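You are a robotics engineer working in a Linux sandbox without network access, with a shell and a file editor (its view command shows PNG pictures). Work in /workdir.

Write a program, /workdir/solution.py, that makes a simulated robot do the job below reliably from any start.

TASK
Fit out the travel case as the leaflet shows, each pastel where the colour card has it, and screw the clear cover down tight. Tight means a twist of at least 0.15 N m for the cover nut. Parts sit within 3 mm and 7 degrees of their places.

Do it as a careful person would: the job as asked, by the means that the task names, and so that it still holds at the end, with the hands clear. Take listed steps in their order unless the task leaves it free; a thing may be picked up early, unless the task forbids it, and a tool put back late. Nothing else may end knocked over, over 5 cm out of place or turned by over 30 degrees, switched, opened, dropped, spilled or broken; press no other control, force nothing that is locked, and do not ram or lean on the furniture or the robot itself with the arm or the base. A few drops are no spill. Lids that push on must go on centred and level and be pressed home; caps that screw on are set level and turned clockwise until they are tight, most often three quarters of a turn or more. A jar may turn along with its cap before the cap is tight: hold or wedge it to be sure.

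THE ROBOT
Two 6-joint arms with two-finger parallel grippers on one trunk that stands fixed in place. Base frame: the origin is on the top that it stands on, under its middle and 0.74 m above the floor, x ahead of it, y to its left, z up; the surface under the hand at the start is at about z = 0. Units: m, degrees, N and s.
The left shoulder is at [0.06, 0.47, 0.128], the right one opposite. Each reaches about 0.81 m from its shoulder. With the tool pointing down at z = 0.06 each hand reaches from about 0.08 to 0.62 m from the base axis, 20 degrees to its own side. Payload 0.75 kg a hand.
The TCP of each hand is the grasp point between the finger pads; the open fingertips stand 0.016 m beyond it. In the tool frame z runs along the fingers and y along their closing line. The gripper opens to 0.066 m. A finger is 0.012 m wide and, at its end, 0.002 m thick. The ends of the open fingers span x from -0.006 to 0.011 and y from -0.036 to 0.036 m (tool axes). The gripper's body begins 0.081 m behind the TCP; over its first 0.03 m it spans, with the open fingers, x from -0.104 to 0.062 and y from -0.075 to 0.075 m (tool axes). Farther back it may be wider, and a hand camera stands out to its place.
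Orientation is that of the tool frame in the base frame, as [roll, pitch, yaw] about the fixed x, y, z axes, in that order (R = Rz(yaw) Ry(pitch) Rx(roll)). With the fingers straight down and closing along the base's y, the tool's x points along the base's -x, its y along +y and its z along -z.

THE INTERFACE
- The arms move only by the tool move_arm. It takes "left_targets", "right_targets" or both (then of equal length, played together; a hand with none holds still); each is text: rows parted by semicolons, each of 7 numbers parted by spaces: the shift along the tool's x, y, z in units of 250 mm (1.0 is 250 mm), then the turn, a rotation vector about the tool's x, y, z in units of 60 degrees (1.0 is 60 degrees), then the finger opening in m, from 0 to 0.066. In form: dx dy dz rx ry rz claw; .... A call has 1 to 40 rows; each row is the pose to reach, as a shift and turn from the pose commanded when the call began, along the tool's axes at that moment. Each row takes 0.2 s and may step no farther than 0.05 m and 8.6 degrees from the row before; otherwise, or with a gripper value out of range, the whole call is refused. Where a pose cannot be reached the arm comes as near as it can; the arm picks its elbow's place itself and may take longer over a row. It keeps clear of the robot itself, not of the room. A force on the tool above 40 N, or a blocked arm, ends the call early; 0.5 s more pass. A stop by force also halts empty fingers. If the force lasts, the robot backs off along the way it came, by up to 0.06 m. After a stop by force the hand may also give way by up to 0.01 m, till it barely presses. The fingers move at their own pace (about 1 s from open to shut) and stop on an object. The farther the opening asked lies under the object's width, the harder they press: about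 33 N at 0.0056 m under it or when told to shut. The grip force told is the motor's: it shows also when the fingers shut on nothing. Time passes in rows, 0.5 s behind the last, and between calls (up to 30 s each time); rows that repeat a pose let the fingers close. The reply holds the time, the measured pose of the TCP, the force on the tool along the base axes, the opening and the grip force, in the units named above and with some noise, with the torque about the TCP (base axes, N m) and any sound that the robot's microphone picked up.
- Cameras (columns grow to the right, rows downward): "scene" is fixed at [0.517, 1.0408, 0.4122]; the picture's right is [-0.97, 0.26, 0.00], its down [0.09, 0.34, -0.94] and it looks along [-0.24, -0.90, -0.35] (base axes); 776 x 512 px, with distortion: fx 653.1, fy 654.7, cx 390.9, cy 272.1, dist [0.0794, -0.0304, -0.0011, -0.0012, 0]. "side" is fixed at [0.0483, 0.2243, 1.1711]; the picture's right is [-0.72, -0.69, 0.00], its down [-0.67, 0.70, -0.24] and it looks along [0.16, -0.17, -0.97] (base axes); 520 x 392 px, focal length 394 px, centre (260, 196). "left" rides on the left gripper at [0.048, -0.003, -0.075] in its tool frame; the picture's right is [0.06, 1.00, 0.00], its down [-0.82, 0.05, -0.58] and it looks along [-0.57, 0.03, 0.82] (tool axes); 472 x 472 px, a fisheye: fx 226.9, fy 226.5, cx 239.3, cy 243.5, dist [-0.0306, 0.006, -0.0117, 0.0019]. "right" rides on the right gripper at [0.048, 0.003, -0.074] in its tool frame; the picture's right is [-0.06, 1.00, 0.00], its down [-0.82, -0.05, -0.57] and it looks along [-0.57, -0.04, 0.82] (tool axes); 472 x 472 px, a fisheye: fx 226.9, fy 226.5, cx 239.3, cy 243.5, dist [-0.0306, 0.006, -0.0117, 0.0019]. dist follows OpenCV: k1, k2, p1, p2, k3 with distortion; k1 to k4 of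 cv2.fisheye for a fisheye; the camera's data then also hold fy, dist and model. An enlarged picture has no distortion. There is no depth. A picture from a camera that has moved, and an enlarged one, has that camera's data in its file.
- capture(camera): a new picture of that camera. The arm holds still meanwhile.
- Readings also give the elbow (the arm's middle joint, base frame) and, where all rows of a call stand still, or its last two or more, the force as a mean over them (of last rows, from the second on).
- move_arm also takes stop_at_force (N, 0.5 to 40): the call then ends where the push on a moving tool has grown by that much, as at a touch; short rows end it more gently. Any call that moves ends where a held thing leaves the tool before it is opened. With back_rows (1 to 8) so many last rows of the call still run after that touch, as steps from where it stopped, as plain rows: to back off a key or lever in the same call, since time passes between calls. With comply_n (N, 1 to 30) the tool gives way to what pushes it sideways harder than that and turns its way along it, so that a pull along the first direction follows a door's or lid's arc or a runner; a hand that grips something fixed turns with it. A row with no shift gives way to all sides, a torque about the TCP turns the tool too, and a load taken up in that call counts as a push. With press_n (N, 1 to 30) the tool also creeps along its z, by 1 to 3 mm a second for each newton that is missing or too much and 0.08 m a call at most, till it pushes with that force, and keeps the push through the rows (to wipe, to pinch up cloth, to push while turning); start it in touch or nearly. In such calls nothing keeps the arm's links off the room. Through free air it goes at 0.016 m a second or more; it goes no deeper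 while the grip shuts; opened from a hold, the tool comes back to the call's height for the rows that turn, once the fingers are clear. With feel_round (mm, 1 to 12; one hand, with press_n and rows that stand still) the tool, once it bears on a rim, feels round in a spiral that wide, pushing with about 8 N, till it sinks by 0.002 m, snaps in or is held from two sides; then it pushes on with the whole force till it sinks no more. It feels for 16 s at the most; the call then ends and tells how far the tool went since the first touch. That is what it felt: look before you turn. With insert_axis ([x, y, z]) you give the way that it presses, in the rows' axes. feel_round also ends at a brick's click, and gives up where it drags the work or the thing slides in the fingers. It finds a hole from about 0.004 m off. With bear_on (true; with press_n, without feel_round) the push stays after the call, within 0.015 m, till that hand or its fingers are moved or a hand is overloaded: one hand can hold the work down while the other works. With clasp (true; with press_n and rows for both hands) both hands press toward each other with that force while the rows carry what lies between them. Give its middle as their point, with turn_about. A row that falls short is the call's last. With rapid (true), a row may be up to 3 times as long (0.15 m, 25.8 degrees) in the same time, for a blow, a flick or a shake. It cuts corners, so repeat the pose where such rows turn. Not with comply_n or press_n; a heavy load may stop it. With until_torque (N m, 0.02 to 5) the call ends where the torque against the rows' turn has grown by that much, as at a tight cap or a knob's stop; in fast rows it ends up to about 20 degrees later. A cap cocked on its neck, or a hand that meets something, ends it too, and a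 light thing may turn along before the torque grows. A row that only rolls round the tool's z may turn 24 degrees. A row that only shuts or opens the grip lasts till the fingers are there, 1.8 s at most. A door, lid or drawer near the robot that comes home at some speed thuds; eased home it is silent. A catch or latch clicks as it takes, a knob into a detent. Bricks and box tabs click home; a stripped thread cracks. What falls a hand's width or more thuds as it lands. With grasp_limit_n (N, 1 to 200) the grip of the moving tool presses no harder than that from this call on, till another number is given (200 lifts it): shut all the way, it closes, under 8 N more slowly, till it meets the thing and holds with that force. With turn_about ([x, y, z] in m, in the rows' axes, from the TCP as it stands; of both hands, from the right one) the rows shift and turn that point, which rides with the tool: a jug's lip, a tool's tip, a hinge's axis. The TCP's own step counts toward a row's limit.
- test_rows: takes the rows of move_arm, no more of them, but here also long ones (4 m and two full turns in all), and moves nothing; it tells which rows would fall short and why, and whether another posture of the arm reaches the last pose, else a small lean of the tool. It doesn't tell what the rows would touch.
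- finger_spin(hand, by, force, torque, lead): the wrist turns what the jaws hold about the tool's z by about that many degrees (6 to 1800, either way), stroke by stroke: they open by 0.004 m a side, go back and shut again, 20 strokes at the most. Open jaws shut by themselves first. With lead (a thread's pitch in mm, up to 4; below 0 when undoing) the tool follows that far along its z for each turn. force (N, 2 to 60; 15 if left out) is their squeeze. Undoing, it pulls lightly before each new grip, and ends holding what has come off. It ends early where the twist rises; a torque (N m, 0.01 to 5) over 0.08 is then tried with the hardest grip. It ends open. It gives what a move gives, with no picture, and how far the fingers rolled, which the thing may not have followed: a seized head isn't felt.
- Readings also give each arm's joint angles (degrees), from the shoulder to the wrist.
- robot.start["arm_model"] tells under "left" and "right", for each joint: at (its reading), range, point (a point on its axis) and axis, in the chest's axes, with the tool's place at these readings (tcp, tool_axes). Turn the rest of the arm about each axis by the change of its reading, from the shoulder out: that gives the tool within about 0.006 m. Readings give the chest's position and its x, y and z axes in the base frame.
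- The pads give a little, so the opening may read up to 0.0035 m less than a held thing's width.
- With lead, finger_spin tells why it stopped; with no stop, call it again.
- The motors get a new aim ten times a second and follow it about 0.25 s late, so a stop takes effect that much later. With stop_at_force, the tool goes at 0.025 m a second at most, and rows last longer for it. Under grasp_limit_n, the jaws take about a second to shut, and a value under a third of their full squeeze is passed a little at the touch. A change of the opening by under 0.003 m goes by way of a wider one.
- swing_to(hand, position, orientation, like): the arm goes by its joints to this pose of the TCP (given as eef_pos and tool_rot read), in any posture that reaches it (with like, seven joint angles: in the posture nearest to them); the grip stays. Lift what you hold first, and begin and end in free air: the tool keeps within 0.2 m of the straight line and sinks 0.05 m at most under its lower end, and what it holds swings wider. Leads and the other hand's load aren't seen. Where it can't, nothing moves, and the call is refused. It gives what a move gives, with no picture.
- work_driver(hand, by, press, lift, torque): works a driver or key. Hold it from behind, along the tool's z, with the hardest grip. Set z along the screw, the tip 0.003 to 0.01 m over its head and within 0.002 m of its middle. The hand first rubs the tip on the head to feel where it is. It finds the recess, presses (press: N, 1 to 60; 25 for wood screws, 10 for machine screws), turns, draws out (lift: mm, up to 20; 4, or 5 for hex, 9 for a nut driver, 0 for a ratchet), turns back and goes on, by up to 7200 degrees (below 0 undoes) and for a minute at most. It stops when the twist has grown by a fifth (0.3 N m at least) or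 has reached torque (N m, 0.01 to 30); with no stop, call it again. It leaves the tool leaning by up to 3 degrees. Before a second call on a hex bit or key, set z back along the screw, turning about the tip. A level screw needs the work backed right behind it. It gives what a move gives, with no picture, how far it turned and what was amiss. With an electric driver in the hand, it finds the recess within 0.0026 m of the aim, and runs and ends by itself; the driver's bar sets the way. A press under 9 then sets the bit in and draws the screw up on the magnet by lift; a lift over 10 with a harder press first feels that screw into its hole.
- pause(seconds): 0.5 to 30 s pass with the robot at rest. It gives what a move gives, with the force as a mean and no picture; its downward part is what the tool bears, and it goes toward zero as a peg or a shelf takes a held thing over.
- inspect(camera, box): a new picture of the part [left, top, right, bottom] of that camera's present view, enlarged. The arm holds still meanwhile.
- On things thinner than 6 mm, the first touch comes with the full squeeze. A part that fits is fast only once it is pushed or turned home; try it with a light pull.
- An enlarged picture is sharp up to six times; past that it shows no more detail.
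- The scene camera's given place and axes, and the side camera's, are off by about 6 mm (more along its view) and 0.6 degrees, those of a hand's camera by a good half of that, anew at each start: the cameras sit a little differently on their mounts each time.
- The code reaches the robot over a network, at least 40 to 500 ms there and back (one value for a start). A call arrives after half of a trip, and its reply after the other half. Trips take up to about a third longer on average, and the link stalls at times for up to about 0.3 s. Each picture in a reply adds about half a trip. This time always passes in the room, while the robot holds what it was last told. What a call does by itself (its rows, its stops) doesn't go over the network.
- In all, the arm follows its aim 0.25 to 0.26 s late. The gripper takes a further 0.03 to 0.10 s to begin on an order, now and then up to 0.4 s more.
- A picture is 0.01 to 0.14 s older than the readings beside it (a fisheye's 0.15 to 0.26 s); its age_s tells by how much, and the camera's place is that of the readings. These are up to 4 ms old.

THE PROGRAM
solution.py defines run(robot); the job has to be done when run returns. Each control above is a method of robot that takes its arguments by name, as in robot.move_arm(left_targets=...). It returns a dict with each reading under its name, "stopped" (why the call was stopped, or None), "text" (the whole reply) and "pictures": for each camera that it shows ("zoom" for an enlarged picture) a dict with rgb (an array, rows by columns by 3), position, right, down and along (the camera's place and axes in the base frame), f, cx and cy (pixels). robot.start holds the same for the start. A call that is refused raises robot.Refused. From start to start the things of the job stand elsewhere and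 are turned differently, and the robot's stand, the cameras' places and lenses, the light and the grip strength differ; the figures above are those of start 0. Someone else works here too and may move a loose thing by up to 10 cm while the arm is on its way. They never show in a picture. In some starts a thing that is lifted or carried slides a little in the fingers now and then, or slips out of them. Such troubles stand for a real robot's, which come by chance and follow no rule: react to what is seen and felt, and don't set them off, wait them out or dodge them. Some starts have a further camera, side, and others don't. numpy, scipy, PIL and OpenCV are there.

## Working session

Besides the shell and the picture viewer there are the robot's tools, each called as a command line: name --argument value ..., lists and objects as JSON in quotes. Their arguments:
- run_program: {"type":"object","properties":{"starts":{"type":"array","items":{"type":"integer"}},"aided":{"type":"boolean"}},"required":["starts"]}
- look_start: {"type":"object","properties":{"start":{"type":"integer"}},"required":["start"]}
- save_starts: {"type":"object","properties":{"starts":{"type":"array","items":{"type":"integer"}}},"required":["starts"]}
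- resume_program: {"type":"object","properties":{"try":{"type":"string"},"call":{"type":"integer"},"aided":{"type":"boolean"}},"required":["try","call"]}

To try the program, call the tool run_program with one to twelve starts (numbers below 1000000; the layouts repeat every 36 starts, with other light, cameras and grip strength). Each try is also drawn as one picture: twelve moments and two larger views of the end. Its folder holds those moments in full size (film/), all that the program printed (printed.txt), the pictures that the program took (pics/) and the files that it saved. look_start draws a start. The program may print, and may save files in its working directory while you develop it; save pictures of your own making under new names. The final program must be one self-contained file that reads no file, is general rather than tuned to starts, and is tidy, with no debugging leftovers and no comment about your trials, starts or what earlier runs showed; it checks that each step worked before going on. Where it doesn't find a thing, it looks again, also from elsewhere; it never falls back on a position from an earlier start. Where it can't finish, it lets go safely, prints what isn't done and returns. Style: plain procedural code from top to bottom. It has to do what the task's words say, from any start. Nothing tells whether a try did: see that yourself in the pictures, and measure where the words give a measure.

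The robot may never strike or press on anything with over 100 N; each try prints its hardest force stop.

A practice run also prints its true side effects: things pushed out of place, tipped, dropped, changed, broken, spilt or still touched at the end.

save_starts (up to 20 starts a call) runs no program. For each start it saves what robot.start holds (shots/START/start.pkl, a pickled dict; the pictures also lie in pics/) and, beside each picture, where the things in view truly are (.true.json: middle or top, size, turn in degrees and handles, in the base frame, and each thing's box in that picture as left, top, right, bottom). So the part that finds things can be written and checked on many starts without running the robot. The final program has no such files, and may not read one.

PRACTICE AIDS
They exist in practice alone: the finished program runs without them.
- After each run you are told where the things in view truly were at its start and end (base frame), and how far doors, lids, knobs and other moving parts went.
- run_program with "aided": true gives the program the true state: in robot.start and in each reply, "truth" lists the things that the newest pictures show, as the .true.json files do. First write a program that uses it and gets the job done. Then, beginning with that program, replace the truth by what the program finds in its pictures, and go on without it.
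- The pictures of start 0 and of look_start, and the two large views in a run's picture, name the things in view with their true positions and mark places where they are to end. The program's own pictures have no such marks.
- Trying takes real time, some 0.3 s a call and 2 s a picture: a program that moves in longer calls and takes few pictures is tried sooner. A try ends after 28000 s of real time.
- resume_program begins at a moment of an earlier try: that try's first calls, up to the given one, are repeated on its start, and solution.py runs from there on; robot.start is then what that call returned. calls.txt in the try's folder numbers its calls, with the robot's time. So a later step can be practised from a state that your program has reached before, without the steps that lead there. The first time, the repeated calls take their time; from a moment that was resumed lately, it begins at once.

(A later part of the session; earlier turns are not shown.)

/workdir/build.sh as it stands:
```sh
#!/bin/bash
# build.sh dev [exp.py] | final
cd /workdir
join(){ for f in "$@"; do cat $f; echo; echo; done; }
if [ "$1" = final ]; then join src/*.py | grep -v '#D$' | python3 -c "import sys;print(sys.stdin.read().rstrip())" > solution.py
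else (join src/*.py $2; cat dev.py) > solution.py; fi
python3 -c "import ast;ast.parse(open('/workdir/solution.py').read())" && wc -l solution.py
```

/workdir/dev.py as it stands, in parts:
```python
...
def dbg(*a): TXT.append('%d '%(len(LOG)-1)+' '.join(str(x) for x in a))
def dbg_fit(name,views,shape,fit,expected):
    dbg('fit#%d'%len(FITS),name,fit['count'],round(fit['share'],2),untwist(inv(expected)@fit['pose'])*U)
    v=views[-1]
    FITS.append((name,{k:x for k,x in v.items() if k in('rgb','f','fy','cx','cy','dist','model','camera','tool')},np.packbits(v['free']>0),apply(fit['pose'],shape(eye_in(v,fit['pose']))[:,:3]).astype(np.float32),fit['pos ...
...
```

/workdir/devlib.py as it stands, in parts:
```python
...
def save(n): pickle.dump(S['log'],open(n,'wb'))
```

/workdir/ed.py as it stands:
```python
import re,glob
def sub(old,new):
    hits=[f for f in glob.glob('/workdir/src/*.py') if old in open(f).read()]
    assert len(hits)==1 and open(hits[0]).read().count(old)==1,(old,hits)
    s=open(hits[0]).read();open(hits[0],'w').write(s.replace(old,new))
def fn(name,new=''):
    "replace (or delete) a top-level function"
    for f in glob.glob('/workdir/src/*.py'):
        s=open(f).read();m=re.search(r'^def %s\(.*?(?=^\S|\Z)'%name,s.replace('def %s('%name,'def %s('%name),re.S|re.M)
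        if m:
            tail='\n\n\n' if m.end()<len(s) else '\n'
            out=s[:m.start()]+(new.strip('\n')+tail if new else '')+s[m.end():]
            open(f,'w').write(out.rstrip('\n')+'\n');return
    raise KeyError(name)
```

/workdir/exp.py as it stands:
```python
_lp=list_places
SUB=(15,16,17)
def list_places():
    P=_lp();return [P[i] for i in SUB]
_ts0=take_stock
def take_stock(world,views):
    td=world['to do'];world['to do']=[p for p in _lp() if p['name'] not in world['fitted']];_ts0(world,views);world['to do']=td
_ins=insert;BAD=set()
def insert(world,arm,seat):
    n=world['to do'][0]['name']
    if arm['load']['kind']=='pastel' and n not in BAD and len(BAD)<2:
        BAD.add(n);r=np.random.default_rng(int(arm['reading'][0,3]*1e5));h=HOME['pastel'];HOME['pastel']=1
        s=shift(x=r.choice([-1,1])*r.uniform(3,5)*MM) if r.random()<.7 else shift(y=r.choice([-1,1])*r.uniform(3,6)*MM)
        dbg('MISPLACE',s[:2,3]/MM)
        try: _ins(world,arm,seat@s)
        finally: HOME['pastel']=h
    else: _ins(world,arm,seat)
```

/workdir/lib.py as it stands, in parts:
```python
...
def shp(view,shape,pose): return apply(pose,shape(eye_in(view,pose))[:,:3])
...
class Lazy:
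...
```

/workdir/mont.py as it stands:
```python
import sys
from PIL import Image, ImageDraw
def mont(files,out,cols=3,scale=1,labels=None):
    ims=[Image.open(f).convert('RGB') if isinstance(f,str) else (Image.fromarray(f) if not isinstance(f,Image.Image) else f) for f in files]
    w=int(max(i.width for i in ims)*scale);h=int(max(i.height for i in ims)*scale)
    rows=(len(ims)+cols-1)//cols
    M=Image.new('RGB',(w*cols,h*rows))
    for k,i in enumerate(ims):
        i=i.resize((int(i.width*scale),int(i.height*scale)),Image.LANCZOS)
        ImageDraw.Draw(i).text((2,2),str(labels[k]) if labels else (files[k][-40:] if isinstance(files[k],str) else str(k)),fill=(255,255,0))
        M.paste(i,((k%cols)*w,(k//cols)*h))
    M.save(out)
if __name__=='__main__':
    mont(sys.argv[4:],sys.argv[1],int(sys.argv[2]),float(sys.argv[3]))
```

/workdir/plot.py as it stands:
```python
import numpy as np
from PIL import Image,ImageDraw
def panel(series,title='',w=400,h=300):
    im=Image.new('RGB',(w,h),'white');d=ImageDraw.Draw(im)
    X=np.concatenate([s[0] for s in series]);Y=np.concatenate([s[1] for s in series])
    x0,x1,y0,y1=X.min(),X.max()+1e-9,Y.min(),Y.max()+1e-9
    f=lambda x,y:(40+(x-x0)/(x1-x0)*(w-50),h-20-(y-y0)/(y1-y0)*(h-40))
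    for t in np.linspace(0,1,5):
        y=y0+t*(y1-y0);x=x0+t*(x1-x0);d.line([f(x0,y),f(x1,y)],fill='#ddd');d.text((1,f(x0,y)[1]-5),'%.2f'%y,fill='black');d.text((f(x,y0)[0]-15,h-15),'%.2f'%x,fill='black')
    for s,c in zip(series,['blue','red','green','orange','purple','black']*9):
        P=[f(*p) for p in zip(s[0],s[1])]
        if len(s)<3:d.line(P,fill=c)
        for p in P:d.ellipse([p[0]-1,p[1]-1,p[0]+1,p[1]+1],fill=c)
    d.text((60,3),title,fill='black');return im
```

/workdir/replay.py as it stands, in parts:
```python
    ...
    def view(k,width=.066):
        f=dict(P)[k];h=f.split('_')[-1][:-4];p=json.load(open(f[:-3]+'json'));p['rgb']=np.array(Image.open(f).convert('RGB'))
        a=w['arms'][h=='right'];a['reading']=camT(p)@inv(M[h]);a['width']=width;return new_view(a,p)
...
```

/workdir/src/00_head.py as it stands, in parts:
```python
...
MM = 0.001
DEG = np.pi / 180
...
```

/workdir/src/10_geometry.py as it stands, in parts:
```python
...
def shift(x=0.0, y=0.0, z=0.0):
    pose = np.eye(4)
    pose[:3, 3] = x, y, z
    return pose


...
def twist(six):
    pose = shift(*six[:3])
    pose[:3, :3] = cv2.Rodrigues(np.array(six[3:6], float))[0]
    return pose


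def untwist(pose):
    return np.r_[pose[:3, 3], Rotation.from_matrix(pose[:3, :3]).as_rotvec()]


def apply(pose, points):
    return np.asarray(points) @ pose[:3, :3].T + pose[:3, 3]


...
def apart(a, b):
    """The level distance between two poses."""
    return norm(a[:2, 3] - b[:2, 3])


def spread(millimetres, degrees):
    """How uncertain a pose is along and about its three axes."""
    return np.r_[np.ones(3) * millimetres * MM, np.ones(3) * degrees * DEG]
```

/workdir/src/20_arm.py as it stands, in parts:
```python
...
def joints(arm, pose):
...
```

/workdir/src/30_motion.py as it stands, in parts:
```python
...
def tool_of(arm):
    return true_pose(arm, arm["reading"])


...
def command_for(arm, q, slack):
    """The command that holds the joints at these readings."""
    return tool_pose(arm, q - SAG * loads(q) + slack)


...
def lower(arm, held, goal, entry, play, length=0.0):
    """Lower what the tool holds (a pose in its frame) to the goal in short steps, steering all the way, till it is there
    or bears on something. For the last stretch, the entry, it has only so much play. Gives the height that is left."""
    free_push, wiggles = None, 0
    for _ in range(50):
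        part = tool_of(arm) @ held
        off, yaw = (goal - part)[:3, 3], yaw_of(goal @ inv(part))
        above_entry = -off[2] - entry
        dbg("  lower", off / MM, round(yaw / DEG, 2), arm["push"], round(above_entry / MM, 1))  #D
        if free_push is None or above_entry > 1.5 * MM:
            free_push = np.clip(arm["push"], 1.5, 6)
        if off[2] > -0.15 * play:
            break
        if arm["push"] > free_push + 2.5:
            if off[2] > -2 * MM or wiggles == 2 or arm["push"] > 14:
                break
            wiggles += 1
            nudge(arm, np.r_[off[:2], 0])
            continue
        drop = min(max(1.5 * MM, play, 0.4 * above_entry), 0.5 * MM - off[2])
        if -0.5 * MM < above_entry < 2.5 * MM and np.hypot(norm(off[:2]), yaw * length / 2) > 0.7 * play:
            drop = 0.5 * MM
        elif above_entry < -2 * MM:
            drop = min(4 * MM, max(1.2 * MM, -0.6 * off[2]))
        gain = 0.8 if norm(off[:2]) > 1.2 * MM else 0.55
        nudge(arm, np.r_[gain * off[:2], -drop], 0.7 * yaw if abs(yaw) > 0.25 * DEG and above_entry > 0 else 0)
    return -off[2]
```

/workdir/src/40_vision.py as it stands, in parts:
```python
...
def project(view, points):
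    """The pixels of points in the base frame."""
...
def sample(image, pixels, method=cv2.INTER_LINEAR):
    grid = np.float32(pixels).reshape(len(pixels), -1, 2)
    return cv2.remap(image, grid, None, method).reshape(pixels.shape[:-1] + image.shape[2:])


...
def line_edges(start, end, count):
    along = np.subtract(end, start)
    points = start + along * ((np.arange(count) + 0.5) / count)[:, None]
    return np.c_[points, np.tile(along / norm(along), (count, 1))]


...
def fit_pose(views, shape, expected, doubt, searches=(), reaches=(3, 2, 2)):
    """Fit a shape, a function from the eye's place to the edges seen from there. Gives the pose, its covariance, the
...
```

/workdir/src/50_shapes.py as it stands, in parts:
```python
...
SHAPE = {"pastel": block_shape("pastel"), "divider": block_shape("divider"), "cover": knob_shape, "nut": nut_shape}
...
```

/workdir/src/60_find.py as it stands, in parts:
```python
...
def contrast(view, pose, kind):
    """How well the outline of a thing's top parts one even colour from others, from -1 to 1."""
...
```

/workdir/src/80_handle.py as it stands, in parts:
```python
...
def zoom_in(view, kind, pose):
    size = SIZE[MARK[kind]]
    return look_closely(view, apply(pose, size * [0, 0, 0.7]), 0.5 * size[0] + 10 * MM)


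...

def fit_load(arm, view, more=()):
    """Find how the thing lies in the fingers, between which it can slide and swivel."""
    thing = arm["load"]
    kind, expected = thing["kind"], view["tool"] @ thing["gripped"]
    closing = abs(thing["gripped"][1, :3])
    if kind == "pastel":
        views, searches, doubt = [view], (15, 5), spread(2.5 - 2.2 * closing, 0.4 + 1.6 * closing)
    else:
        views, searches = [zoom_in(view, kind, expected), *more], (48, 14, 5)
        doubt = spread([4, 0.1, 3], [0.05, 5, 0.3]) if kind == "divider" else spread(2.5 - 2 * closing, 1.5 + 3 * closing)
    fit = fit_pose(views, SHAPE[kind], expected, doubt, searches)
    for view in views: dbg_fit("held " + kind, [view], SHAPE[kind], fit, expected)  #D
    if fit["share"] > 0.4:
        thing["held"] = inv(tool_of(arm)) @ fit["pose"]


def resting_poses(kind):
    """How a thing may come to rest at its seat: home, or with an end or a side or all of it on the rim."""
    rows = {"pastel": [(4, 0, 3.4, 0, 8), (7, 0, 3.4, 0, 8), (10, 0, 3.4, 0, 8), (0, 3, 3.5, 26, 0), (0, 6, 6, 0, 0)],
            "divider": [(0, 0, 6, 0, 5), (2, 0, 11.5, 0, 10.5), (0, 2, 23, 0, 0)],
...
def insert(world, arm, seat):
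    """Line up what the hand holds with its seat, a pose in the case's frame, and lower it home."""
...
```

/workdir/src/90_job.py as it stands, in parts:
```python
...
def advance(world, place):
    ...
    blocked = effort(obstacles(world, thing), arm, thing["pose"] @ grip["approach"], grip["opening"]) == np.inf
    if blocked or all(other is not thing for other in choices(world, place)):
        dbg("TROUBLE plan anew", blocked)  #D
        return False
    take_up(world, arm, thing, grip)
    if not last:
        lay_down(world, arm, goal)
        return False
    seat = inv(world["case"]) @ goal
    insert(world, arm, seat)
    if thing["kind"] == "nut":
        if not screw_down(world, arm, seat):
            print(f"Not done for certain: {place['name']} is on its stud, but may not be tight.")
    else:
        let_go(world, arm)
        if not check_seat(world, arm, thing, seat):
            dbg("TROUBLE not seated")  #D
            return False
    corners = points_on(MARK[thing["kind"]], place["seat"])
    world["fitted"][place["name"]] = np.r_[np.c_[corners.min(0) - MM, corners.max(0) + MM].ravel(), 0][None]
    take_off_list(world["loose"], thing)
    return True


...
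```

```bash
cd /workdir && cat > t42.py <<'E'
from lib import *
D=pickle.load(open('held.pkl','rb'));R=[]
def uneven(view,pose):
    line=apply(pose,np.array([line_edges([-21,y,16.6],[21,y,16.6],43)[:,:3] for y in (-4,-2,0,2,4)])*MM)
    c=np.log(sample(view["image"],project(view,line))+10).mean(0)
    return norm(c[2:]-c[:-2],axis=1).max()
t=time.time()
for d,i,f,c in D:
    n,v,P,T,E=Lazy([f])[0]
    closing=abs((inv(v['tool'])@E)[1,:3]);doubt=spread(2.5 - 2.2 * closing, 0.4 + 1.6 * closing)
    fits=[fit_pose([v],SHAPE['pastel'],E,doubt,s) for s in ((15,5),(8,4),(4,))]
    fits+=[fit_pose([v],SHAPE['pastel'],E@shift(x*MM,0,z*MM),doubt,(6,3)) for x,z in ((0,-5),(0,4),(3,0),(-3,0))]
    R.append([[*(untwist(inv(E)@q['pose'])*U),q['share'],q['count'],contrast(v,q['pose'],'pastel'),uneven(v,q['pose'])] for q in fits])
np.save('heldR.npy',R);print((time.time()-t)/len(D))
E
python t42.py; cat > t43.py <<'E'
from lib import *
D=pickle.load(open('held.pkl','rb'));R=np.load('heldR.npy')
print(np.percentile(R[:,0,6:],[0,1,5,50,95,99,100],axis=0))
for k,(d,i,f,c) in enumerate(D):
    r=R[k];s=r[:,6]+r[:,8]-r[:,9]-0.01*norm(r[:,:3],axis=1);b=s.argmax()
    if norm(r[b,:3]-r[0,:3])>1.5 or abs(r[0,2])>3.2 or abs(r[0,0])>2.2: print(k,d,c,r[0,[0,2,6,7,8,9]],b,r[b,[0,2,6,7,8,9]])
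E
python t43.py
```

```text
0.1351412086012941
[[ 0.36 28.    0.02  0.08]
 [ 0.61 29.04  0.12  0.1 ]
 [ 0.71 43.    0.23  0.11]
 [ 0.84 50.    0.47  0.17]
 [ 0.93 52.    0.6   0.35]
 [ 0.97 59.    0.64  0.58]
 [ 1.   62.    0.72  1.33]]
25 029_start37 True [ 2.93  0.48  0.83 52.    0.54  0.21] 5 [ 2.98  0.55  0.83 52.    0.54  0.2 ]
83 029_start41 True [ 0.65  3.43  0.75 28.    0.47  0.46] 1 [ 0.59  3.34  0.75 28.    0.47  0.45]
84 029_start41 True [ 0.77  4.9   0.68 28.    0.41  0.96] 3 [-0.09 -0.73  0.66 50.    0.53  0.15]
101 029_start41 True [ 0.49  2.44  0.45 48.    0.41  0.17] 6 [-0.66 -1.05  0.62 48.    0.42  0.18]
174 029_start48 True [ 5.93 -1.4   0.51 50.    0.42  0.57] 2 [ 0.92  0.24  0.81 52.    0.39  0.18]
212 033_start50 False [ 0.26 -5.95  0.84 51.    0.34  0.13] 3 [ 0.42 -6.47  0.88 51.    0.34  0.14]
219 033_start50 True [ 0.65 -3.87  0.9  50.    0.55  0.28] 3 [ 0.46 -4.09  0.92 50.    0.56  0.28]
242 033_start52 True [ 1.07  3.96  0.91 44.    0.05  0.22] 4 [ 1.36  4.14  0.93 44.    0.05  0.21]
311 033_start62 True [ 2.57  5.76  0.76 40.    0.07  0.63] 2 [ 2.42  3.97  0.68 39.    0.24  0.14]
312 033_start62 True [ 2.31  4.23  0.77 40.    0.22  0.32] 5 [ 2.73  4.48  0.85 39.    0.23  0.32]
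313 033_start62 True [ 2.7   4.44  0.87 39.    0.18  0.28] 2 [ 2.72  4.46  0.89 39.    0.18  0.28]
314 033_start62 False [ 1.95  3.95  0.83 39.    0.42  0.25] 2 [ 1.95  3.95  0.83 39.    0.42  0.25]
315 033_start62 True [ 1.75  6.55  0.52 42.    0.19  0.27] 1 [ 2.29  4.73  0.84 43.    0.22  0.16]
316 033_start62 True [ 1.45  4.07  0.85 44.    0.23  0.25] 5 [ 1.53  3.42  0.76 43.    0.27  0.13]
317 033_start62 True [ 1.94  4.31  0.81 43.    0.2   0.24] 6 [ 1.53  4.05  0.83 43.    0.2   0.23]
331 033_start63 True [ 5.14  0.16  0.51 51.    0.46  0.23] 6 [-0.06  1.17  0.88 51.    0.5   0.18]
359 033_start64 True [ 0.95  0.17  0.83 46.    0.57  0.13] 3 [ 2.09 -0.96  0.89 48.    0.57  0.13]
421 038_start47 True [-0.68  5.44  0.53 47.    0.13  0.19] 1 [-0.39  5.16  0.83 44.    0.15  0.16]
428 038_start47 False [ 0.12  1.44  0.71 59.    0.31  0.37] 3 [ 0.14 -8.22  0.43 71.    0.37  0.05]
621 039_start1008 True [-0.36 -6.67  0.8  50.    0.46  0.35] 3 [ 0.02 -6.99  0.78 50.    0.46  0.32]
629 039_start10096 True [ 1.33  3.43  0.87 46.    0.02  0.18] 4 [ 1.5   3.57  0.91 46.    0.02  0.18]
679 039_start3026 True [ 1.76  5.51  0.75 28.    0.32  0.73] 3 [-0.32  0.45  0.93 28.    0.22  0.15]
680 039_start3026 True [ 3.3   9.03  0.68 28.    0.31  0.8 ] 1 [-0.06  0.67  0.86 29.    0.21  0.14]
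681 039_start3026 True [-1.72  4.82  0.5  29.    0.23  1.33] 5 [ 2.91  6.11  0.65 28.    0.32  0.47]
682 039_start3026 False [ 7.21  3.48  0.36 30.    0.56  0.31] 5 [ 7.32  3.64  0.44 32.    0.56  0.33]
683 039_start3026 True [ 3.18  1.21  0.72 28.    0.09  1.23] 3 [ 0.08  0.58  0.93 29.    0.21  0.17]
684 039_start3026 True [ 4.96  1.39  0.64 50.    0.33  0.18] 5 [ 5.22  1.11  0.68 50.    0.34  0.17]
713 039_start5044 False [-0.01  4.48  0.86 35.    0.6   0.36] 3 [ 0.04 -0.41  0.84 62.    0.67  0.26]
743 039_start7064 True [ 2.79  0.17  0.86 51.    0.44  0.16] 6 [ 2.73  0.08  0.88 51.    0.45  0.16]
774 039_start8078 True [ 3.19 -1.31  0.71 50.    0.45  0.22] 5 [ 3.27 -1.17  0.79 50.    0.45  0.22]
```

```bash
cd /workdir && cat > t44.py <<'E'
from lib import *
from PIL import Image
D=pickle.load(open('held.pkl','rb'));R=np.load('heldR.npy');ims=[]
for k in map(int,sys.argv[1:]):
    d,i,f,c=D[k];n,v,P,T,E=Lazy([f])[0]
    r=R[k];s=r[:,6]+r[:,8]-r[:,9]-0.01*norm(r[:,:3],axis=1);b=s.argmax()
    z=2;im=cv2.resize(np.uint8(255*(v['rgb']/255)**.6),None,fx=z,fy=z,interpolation=cv2.INTER_CUBIC)
    for q,col in ((r[0],(255,0,0)),(r[b],(0,255,0))):
        for u in (project(v,shp(v,SHAPE['pastel'],E@twist(q[:6]/U)))+.5)*z: cv2.circle(im,(int(u[0]),int(u[1])),1,col,-1)
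    c=(project(v,apply(E,[[0,0,.0166]]))[0]+.5)*z
    im=cv2.getRectSubPix(im,(260,360),(float(c[0]),float(c[1])));cv2.putText(im,str(k),(2,14),0,.5,(255,255,0));ims.append(im)
while len(ims)%5: ims.append(ims[0]*0)
Image.fromarray(np.vstack([np.hstack(ims[k:k+5]) for k in range(0,len(ims),5)])).save('o.png')
E
python t44.py 25 83 84 101 174 311 315 331 359 421 621 684 713 743 774
```

```text
(no output)
```

View /workdir/o.png

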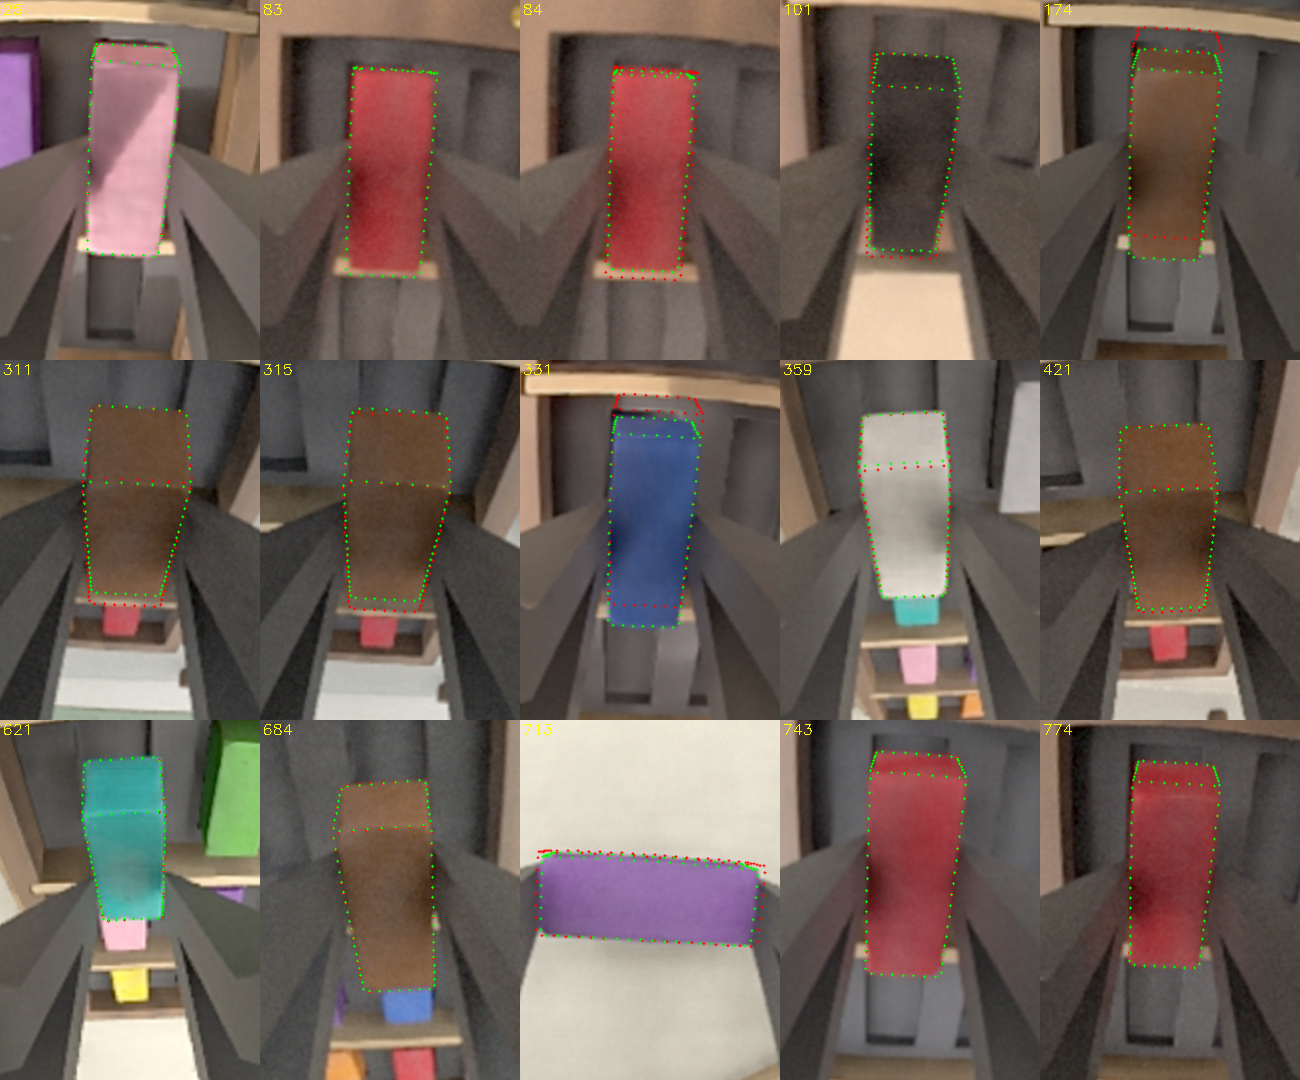

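```bash
cd /workdir && cat > t45.py <<'E'
from lib import *
D=pickle.load(open('held.pkl','rb'));R=[]
def uneven(view,pose):
    line=apply(pose,np.array([line_edges([-21,y,16.6],[21,y,16.6],43)[:,:3] for y in (-4,-2,0,2,4)])*MM)
    c=np.log(sample(view["image"],project(view,line))+10).mean(0)
    return norm(c[2:]-c[:-2],axis=1).max()
t=time.time()
for d,i,f,c in D:
    n,v,P,T,E=Lazy([f])[0]
    closing=abs((inv(v['tool'])@E)[1,:3]);doubt=spread(2.5 - 2.2 * closing, 0.4 + 1.6 * closing)
    fits=[fit_pose([v],SHAPE['pastel'],E@shift(0,0,z*MM),doubt,s) for z in (0,-5,4) for s in ((15,5),(8,4),(4,))]
    R.append([[*(untwist(inv(E)@q['pose'])*U),q['share'],q['count'],contrast(v,q['pose'],'pastel'),uneven(v,q['pose'])] for q in fits])
np.save('heldR2.npy',R);print((time.time()-t)/len(D))
E
python t45.py; cat > t46.py <<'E'
from lib import *
A=np.load('heldR.npy');B=np.load('heldR2.npy');R=np.concatenate([B,A[:,3:]],1)
c=np.array([x[3] for x in pickle.load(open('held.pkl','rb'))])
def pick(R,a,b,p): 
    s=R[...,6]+a*R[...,8]-b*R[...,9]-p*norm(R[...,:3],axis=-1);return R[np.arange(len(R)),s.argmax(1)]
ref=pick(R,.5,.7,.01)
for name,idx in (('cur',[0]),('3 searches',[0,1,2]),('3z mid',[1,4,7]),('3z wide+narrow',[0,2,3,5,6,8]),('9',range(9))):
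    for a,b,p in ((0,0,0),(0,0,.02),(1,0,.02),(0,.7,0),(0,.7,.01),(0,.7,.02)):
        e=norm((pick(R[:,list(idx)],a,b,p)-ref)[:,:3]*[1,1,.5],axis=1)*c
        print(name,(a,b,p),(e>.7).sum(),(e>1.2).sum(),np.nonzero(e>1.2)[0][:14])
        if name=='cur': break
E
python t46.py
```

```text
0.15892915666473578
cur (0, 0, 0) 42 17 [ 83  84  85 101 158 174 215 246 331 359 568 633 679 680]
3 searches (0, 0, 0) 33 11 [ 83  84  85 101 158 215 246 359 568 633 785]
3 searches (0, 0, 0.02) 33 11 [ 83  84  85 101 158 215 246 359 568 633 785]
3 searches (1, 0, 0.02) 32 11 [ 83  84  85 101 158 215 246 359 568 633 785]
3 searches (0, 0.7, 0) 32 11 [ 83  84  85 101 158 215 246 359 568 633 785]
3 searches (0, 0.7, 0.01) 32 11 [ 83  84  85 101 158 215 246 359 568 633 785]
3 searches (0, 0.7, 0.02) 32 11 [ 83  84  85 101 158 215 246 359 568 633 785]
3z mid (0, 0, 0) 32 11 [ 29  83  84  85 101 215 237 359 679 681 785]
3z mid (0, 0, 0.02) 31 11 [ 83  84  85 101 215 237 246 359 679 681 766]
3z mid (1, 0, 0.02) 28 10 [ 83  84  85 101 215 311 359 679 681 766]
3z mid (0, 0.7, 0) 26 7 [ 29  84  85 101 215 359 679]
3z mid (0, 0.7, 0.01) 26 8 [ 29  84  85 101 215 311 359 679]
3z mid (0, 0.7, 0.02) 26 8 [ 84  85 101 215 311 359 679 766]
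3z wide+narrow (0, 0, 0) 18 9 [ 11  30  83  84  85 518 670 681 766]
3z wide+narrow (0, 0, 0.02) 23 8 [ 11  83 213 246 376 518 670 681]
3z wide+narrow (1, 0, 0.02) 18 4 [ 11  83 670 681]
3z wide+narrow (0, 0.7, 0) 8 2 [ 30 518]
3z wide+narrow (0, 0.7, 0.01) 11 3 [ 30 246 518]
3z wide+narrow (0, 0.7, 0.02) 14 3 [246 376 518]
9 (0, 0, 0) 19 10 [ 11  30  83  84  85 237 518 670 681 766]
9 (0, 0, 0.02) 20 9 [ 11  83  85 237 246 518 670 681 766]
9 (1, 0, 0.02) 13 5 [ 11  83 670 681 766]
9 (0, 0.7, 0) 9 2 [ 30 518]
9 (0, 0.7, 0.01) 7 1 [518]
9 (0, 0.7, 0.02) 11 2 [518 766]
```

```bash
cd /workdir && cp -r src old/src_run039 && cat > e40.py <<'E'
from ed import *
fn('fit_load','''
def fit_load(arm, view, more=()):
    """Find how the thing lies in the fingers, between which it can slide and swivel."""
    thing = arm["load"]
    kind, expected = thing["kind"], view["tool"] @ thing["gripped"]
    closing = abs(thing["gripped"][1, :3])
    if kind == "pastel":
        views, doubt = [view], spread(2.5 - 2.2 * closing, 0.4 + 1.6 * closing)
        fits = [fit_pose(views, SHAPE[kind], expected @ shift(z=slid * MM), doubt, searches)
                for slid in (0, -5, 4) for searches in ((15, 5), (4,))]
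        fit = max(fits, key=lambda fit: fit["share"] + contrast(view, fit["pose"], kind) - norm((fit["pose"] - expected)[:3, 3]) / 0.05)
    else:
        views = [zoom_in(view, kind, expected), *more]
        doubt = spread([4, 0.1, 3], [0.05, 5, 0.3]) if kind == "divider" else spread(2.5 - 2 * closing, 1.5 + 3 * closing)
        fit = fit_pose(views, SHAPE[kind], expected, doubt, (48, 14, 5))
    for view in views: dbg_fit("held " + kind, [view], SHAPE[kind], fit, expected)  #D
    if fit["share"] > 0.4:
        thing["held"] = inv(tool_of(arm)) @ fit["pose"]
''')
sub('''        dbg("  lower", off / MM, round(yaw / DEG, 2), arm["push"], round(above_entry / MM, 1))  #D
''','''        held_back = apart(arm["command"], command_for(arm, joints(arm, arm["reading"]), arm["slack"]))
        dbg("  lower", off / MM, round(yaw / DEG, 2), arm["push"], round(above_entry / MM, 1), "HB", round(held_back / MM, 1))  #D
''')
sub('''        if off[2] > -0.15 * play:
''','''        if off[2] > -0.15 * play or held_back > 13 * MM:
''')
sub('''    seat = inv(world["case"]) @ goal
    insert(world, arm, seat)
''','''    seat = inv(world["case"]) @ goal
    try:
        insert(world, arm, seat)
    except Dropped:
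        # What leaves the fingers right over its seat may have fallen home, and is checked like any other part.
        dbg("TROUBLE dropped in insert", apart(tool_of(arm) @ thing["held"], goal))  #D
        if apart(tool_of(arm) @ thing["held"], goal) > 12 * MM:
            raise
''')
E
python e40.py && ./build.sh dev
```

```text
1625 solution.py
```

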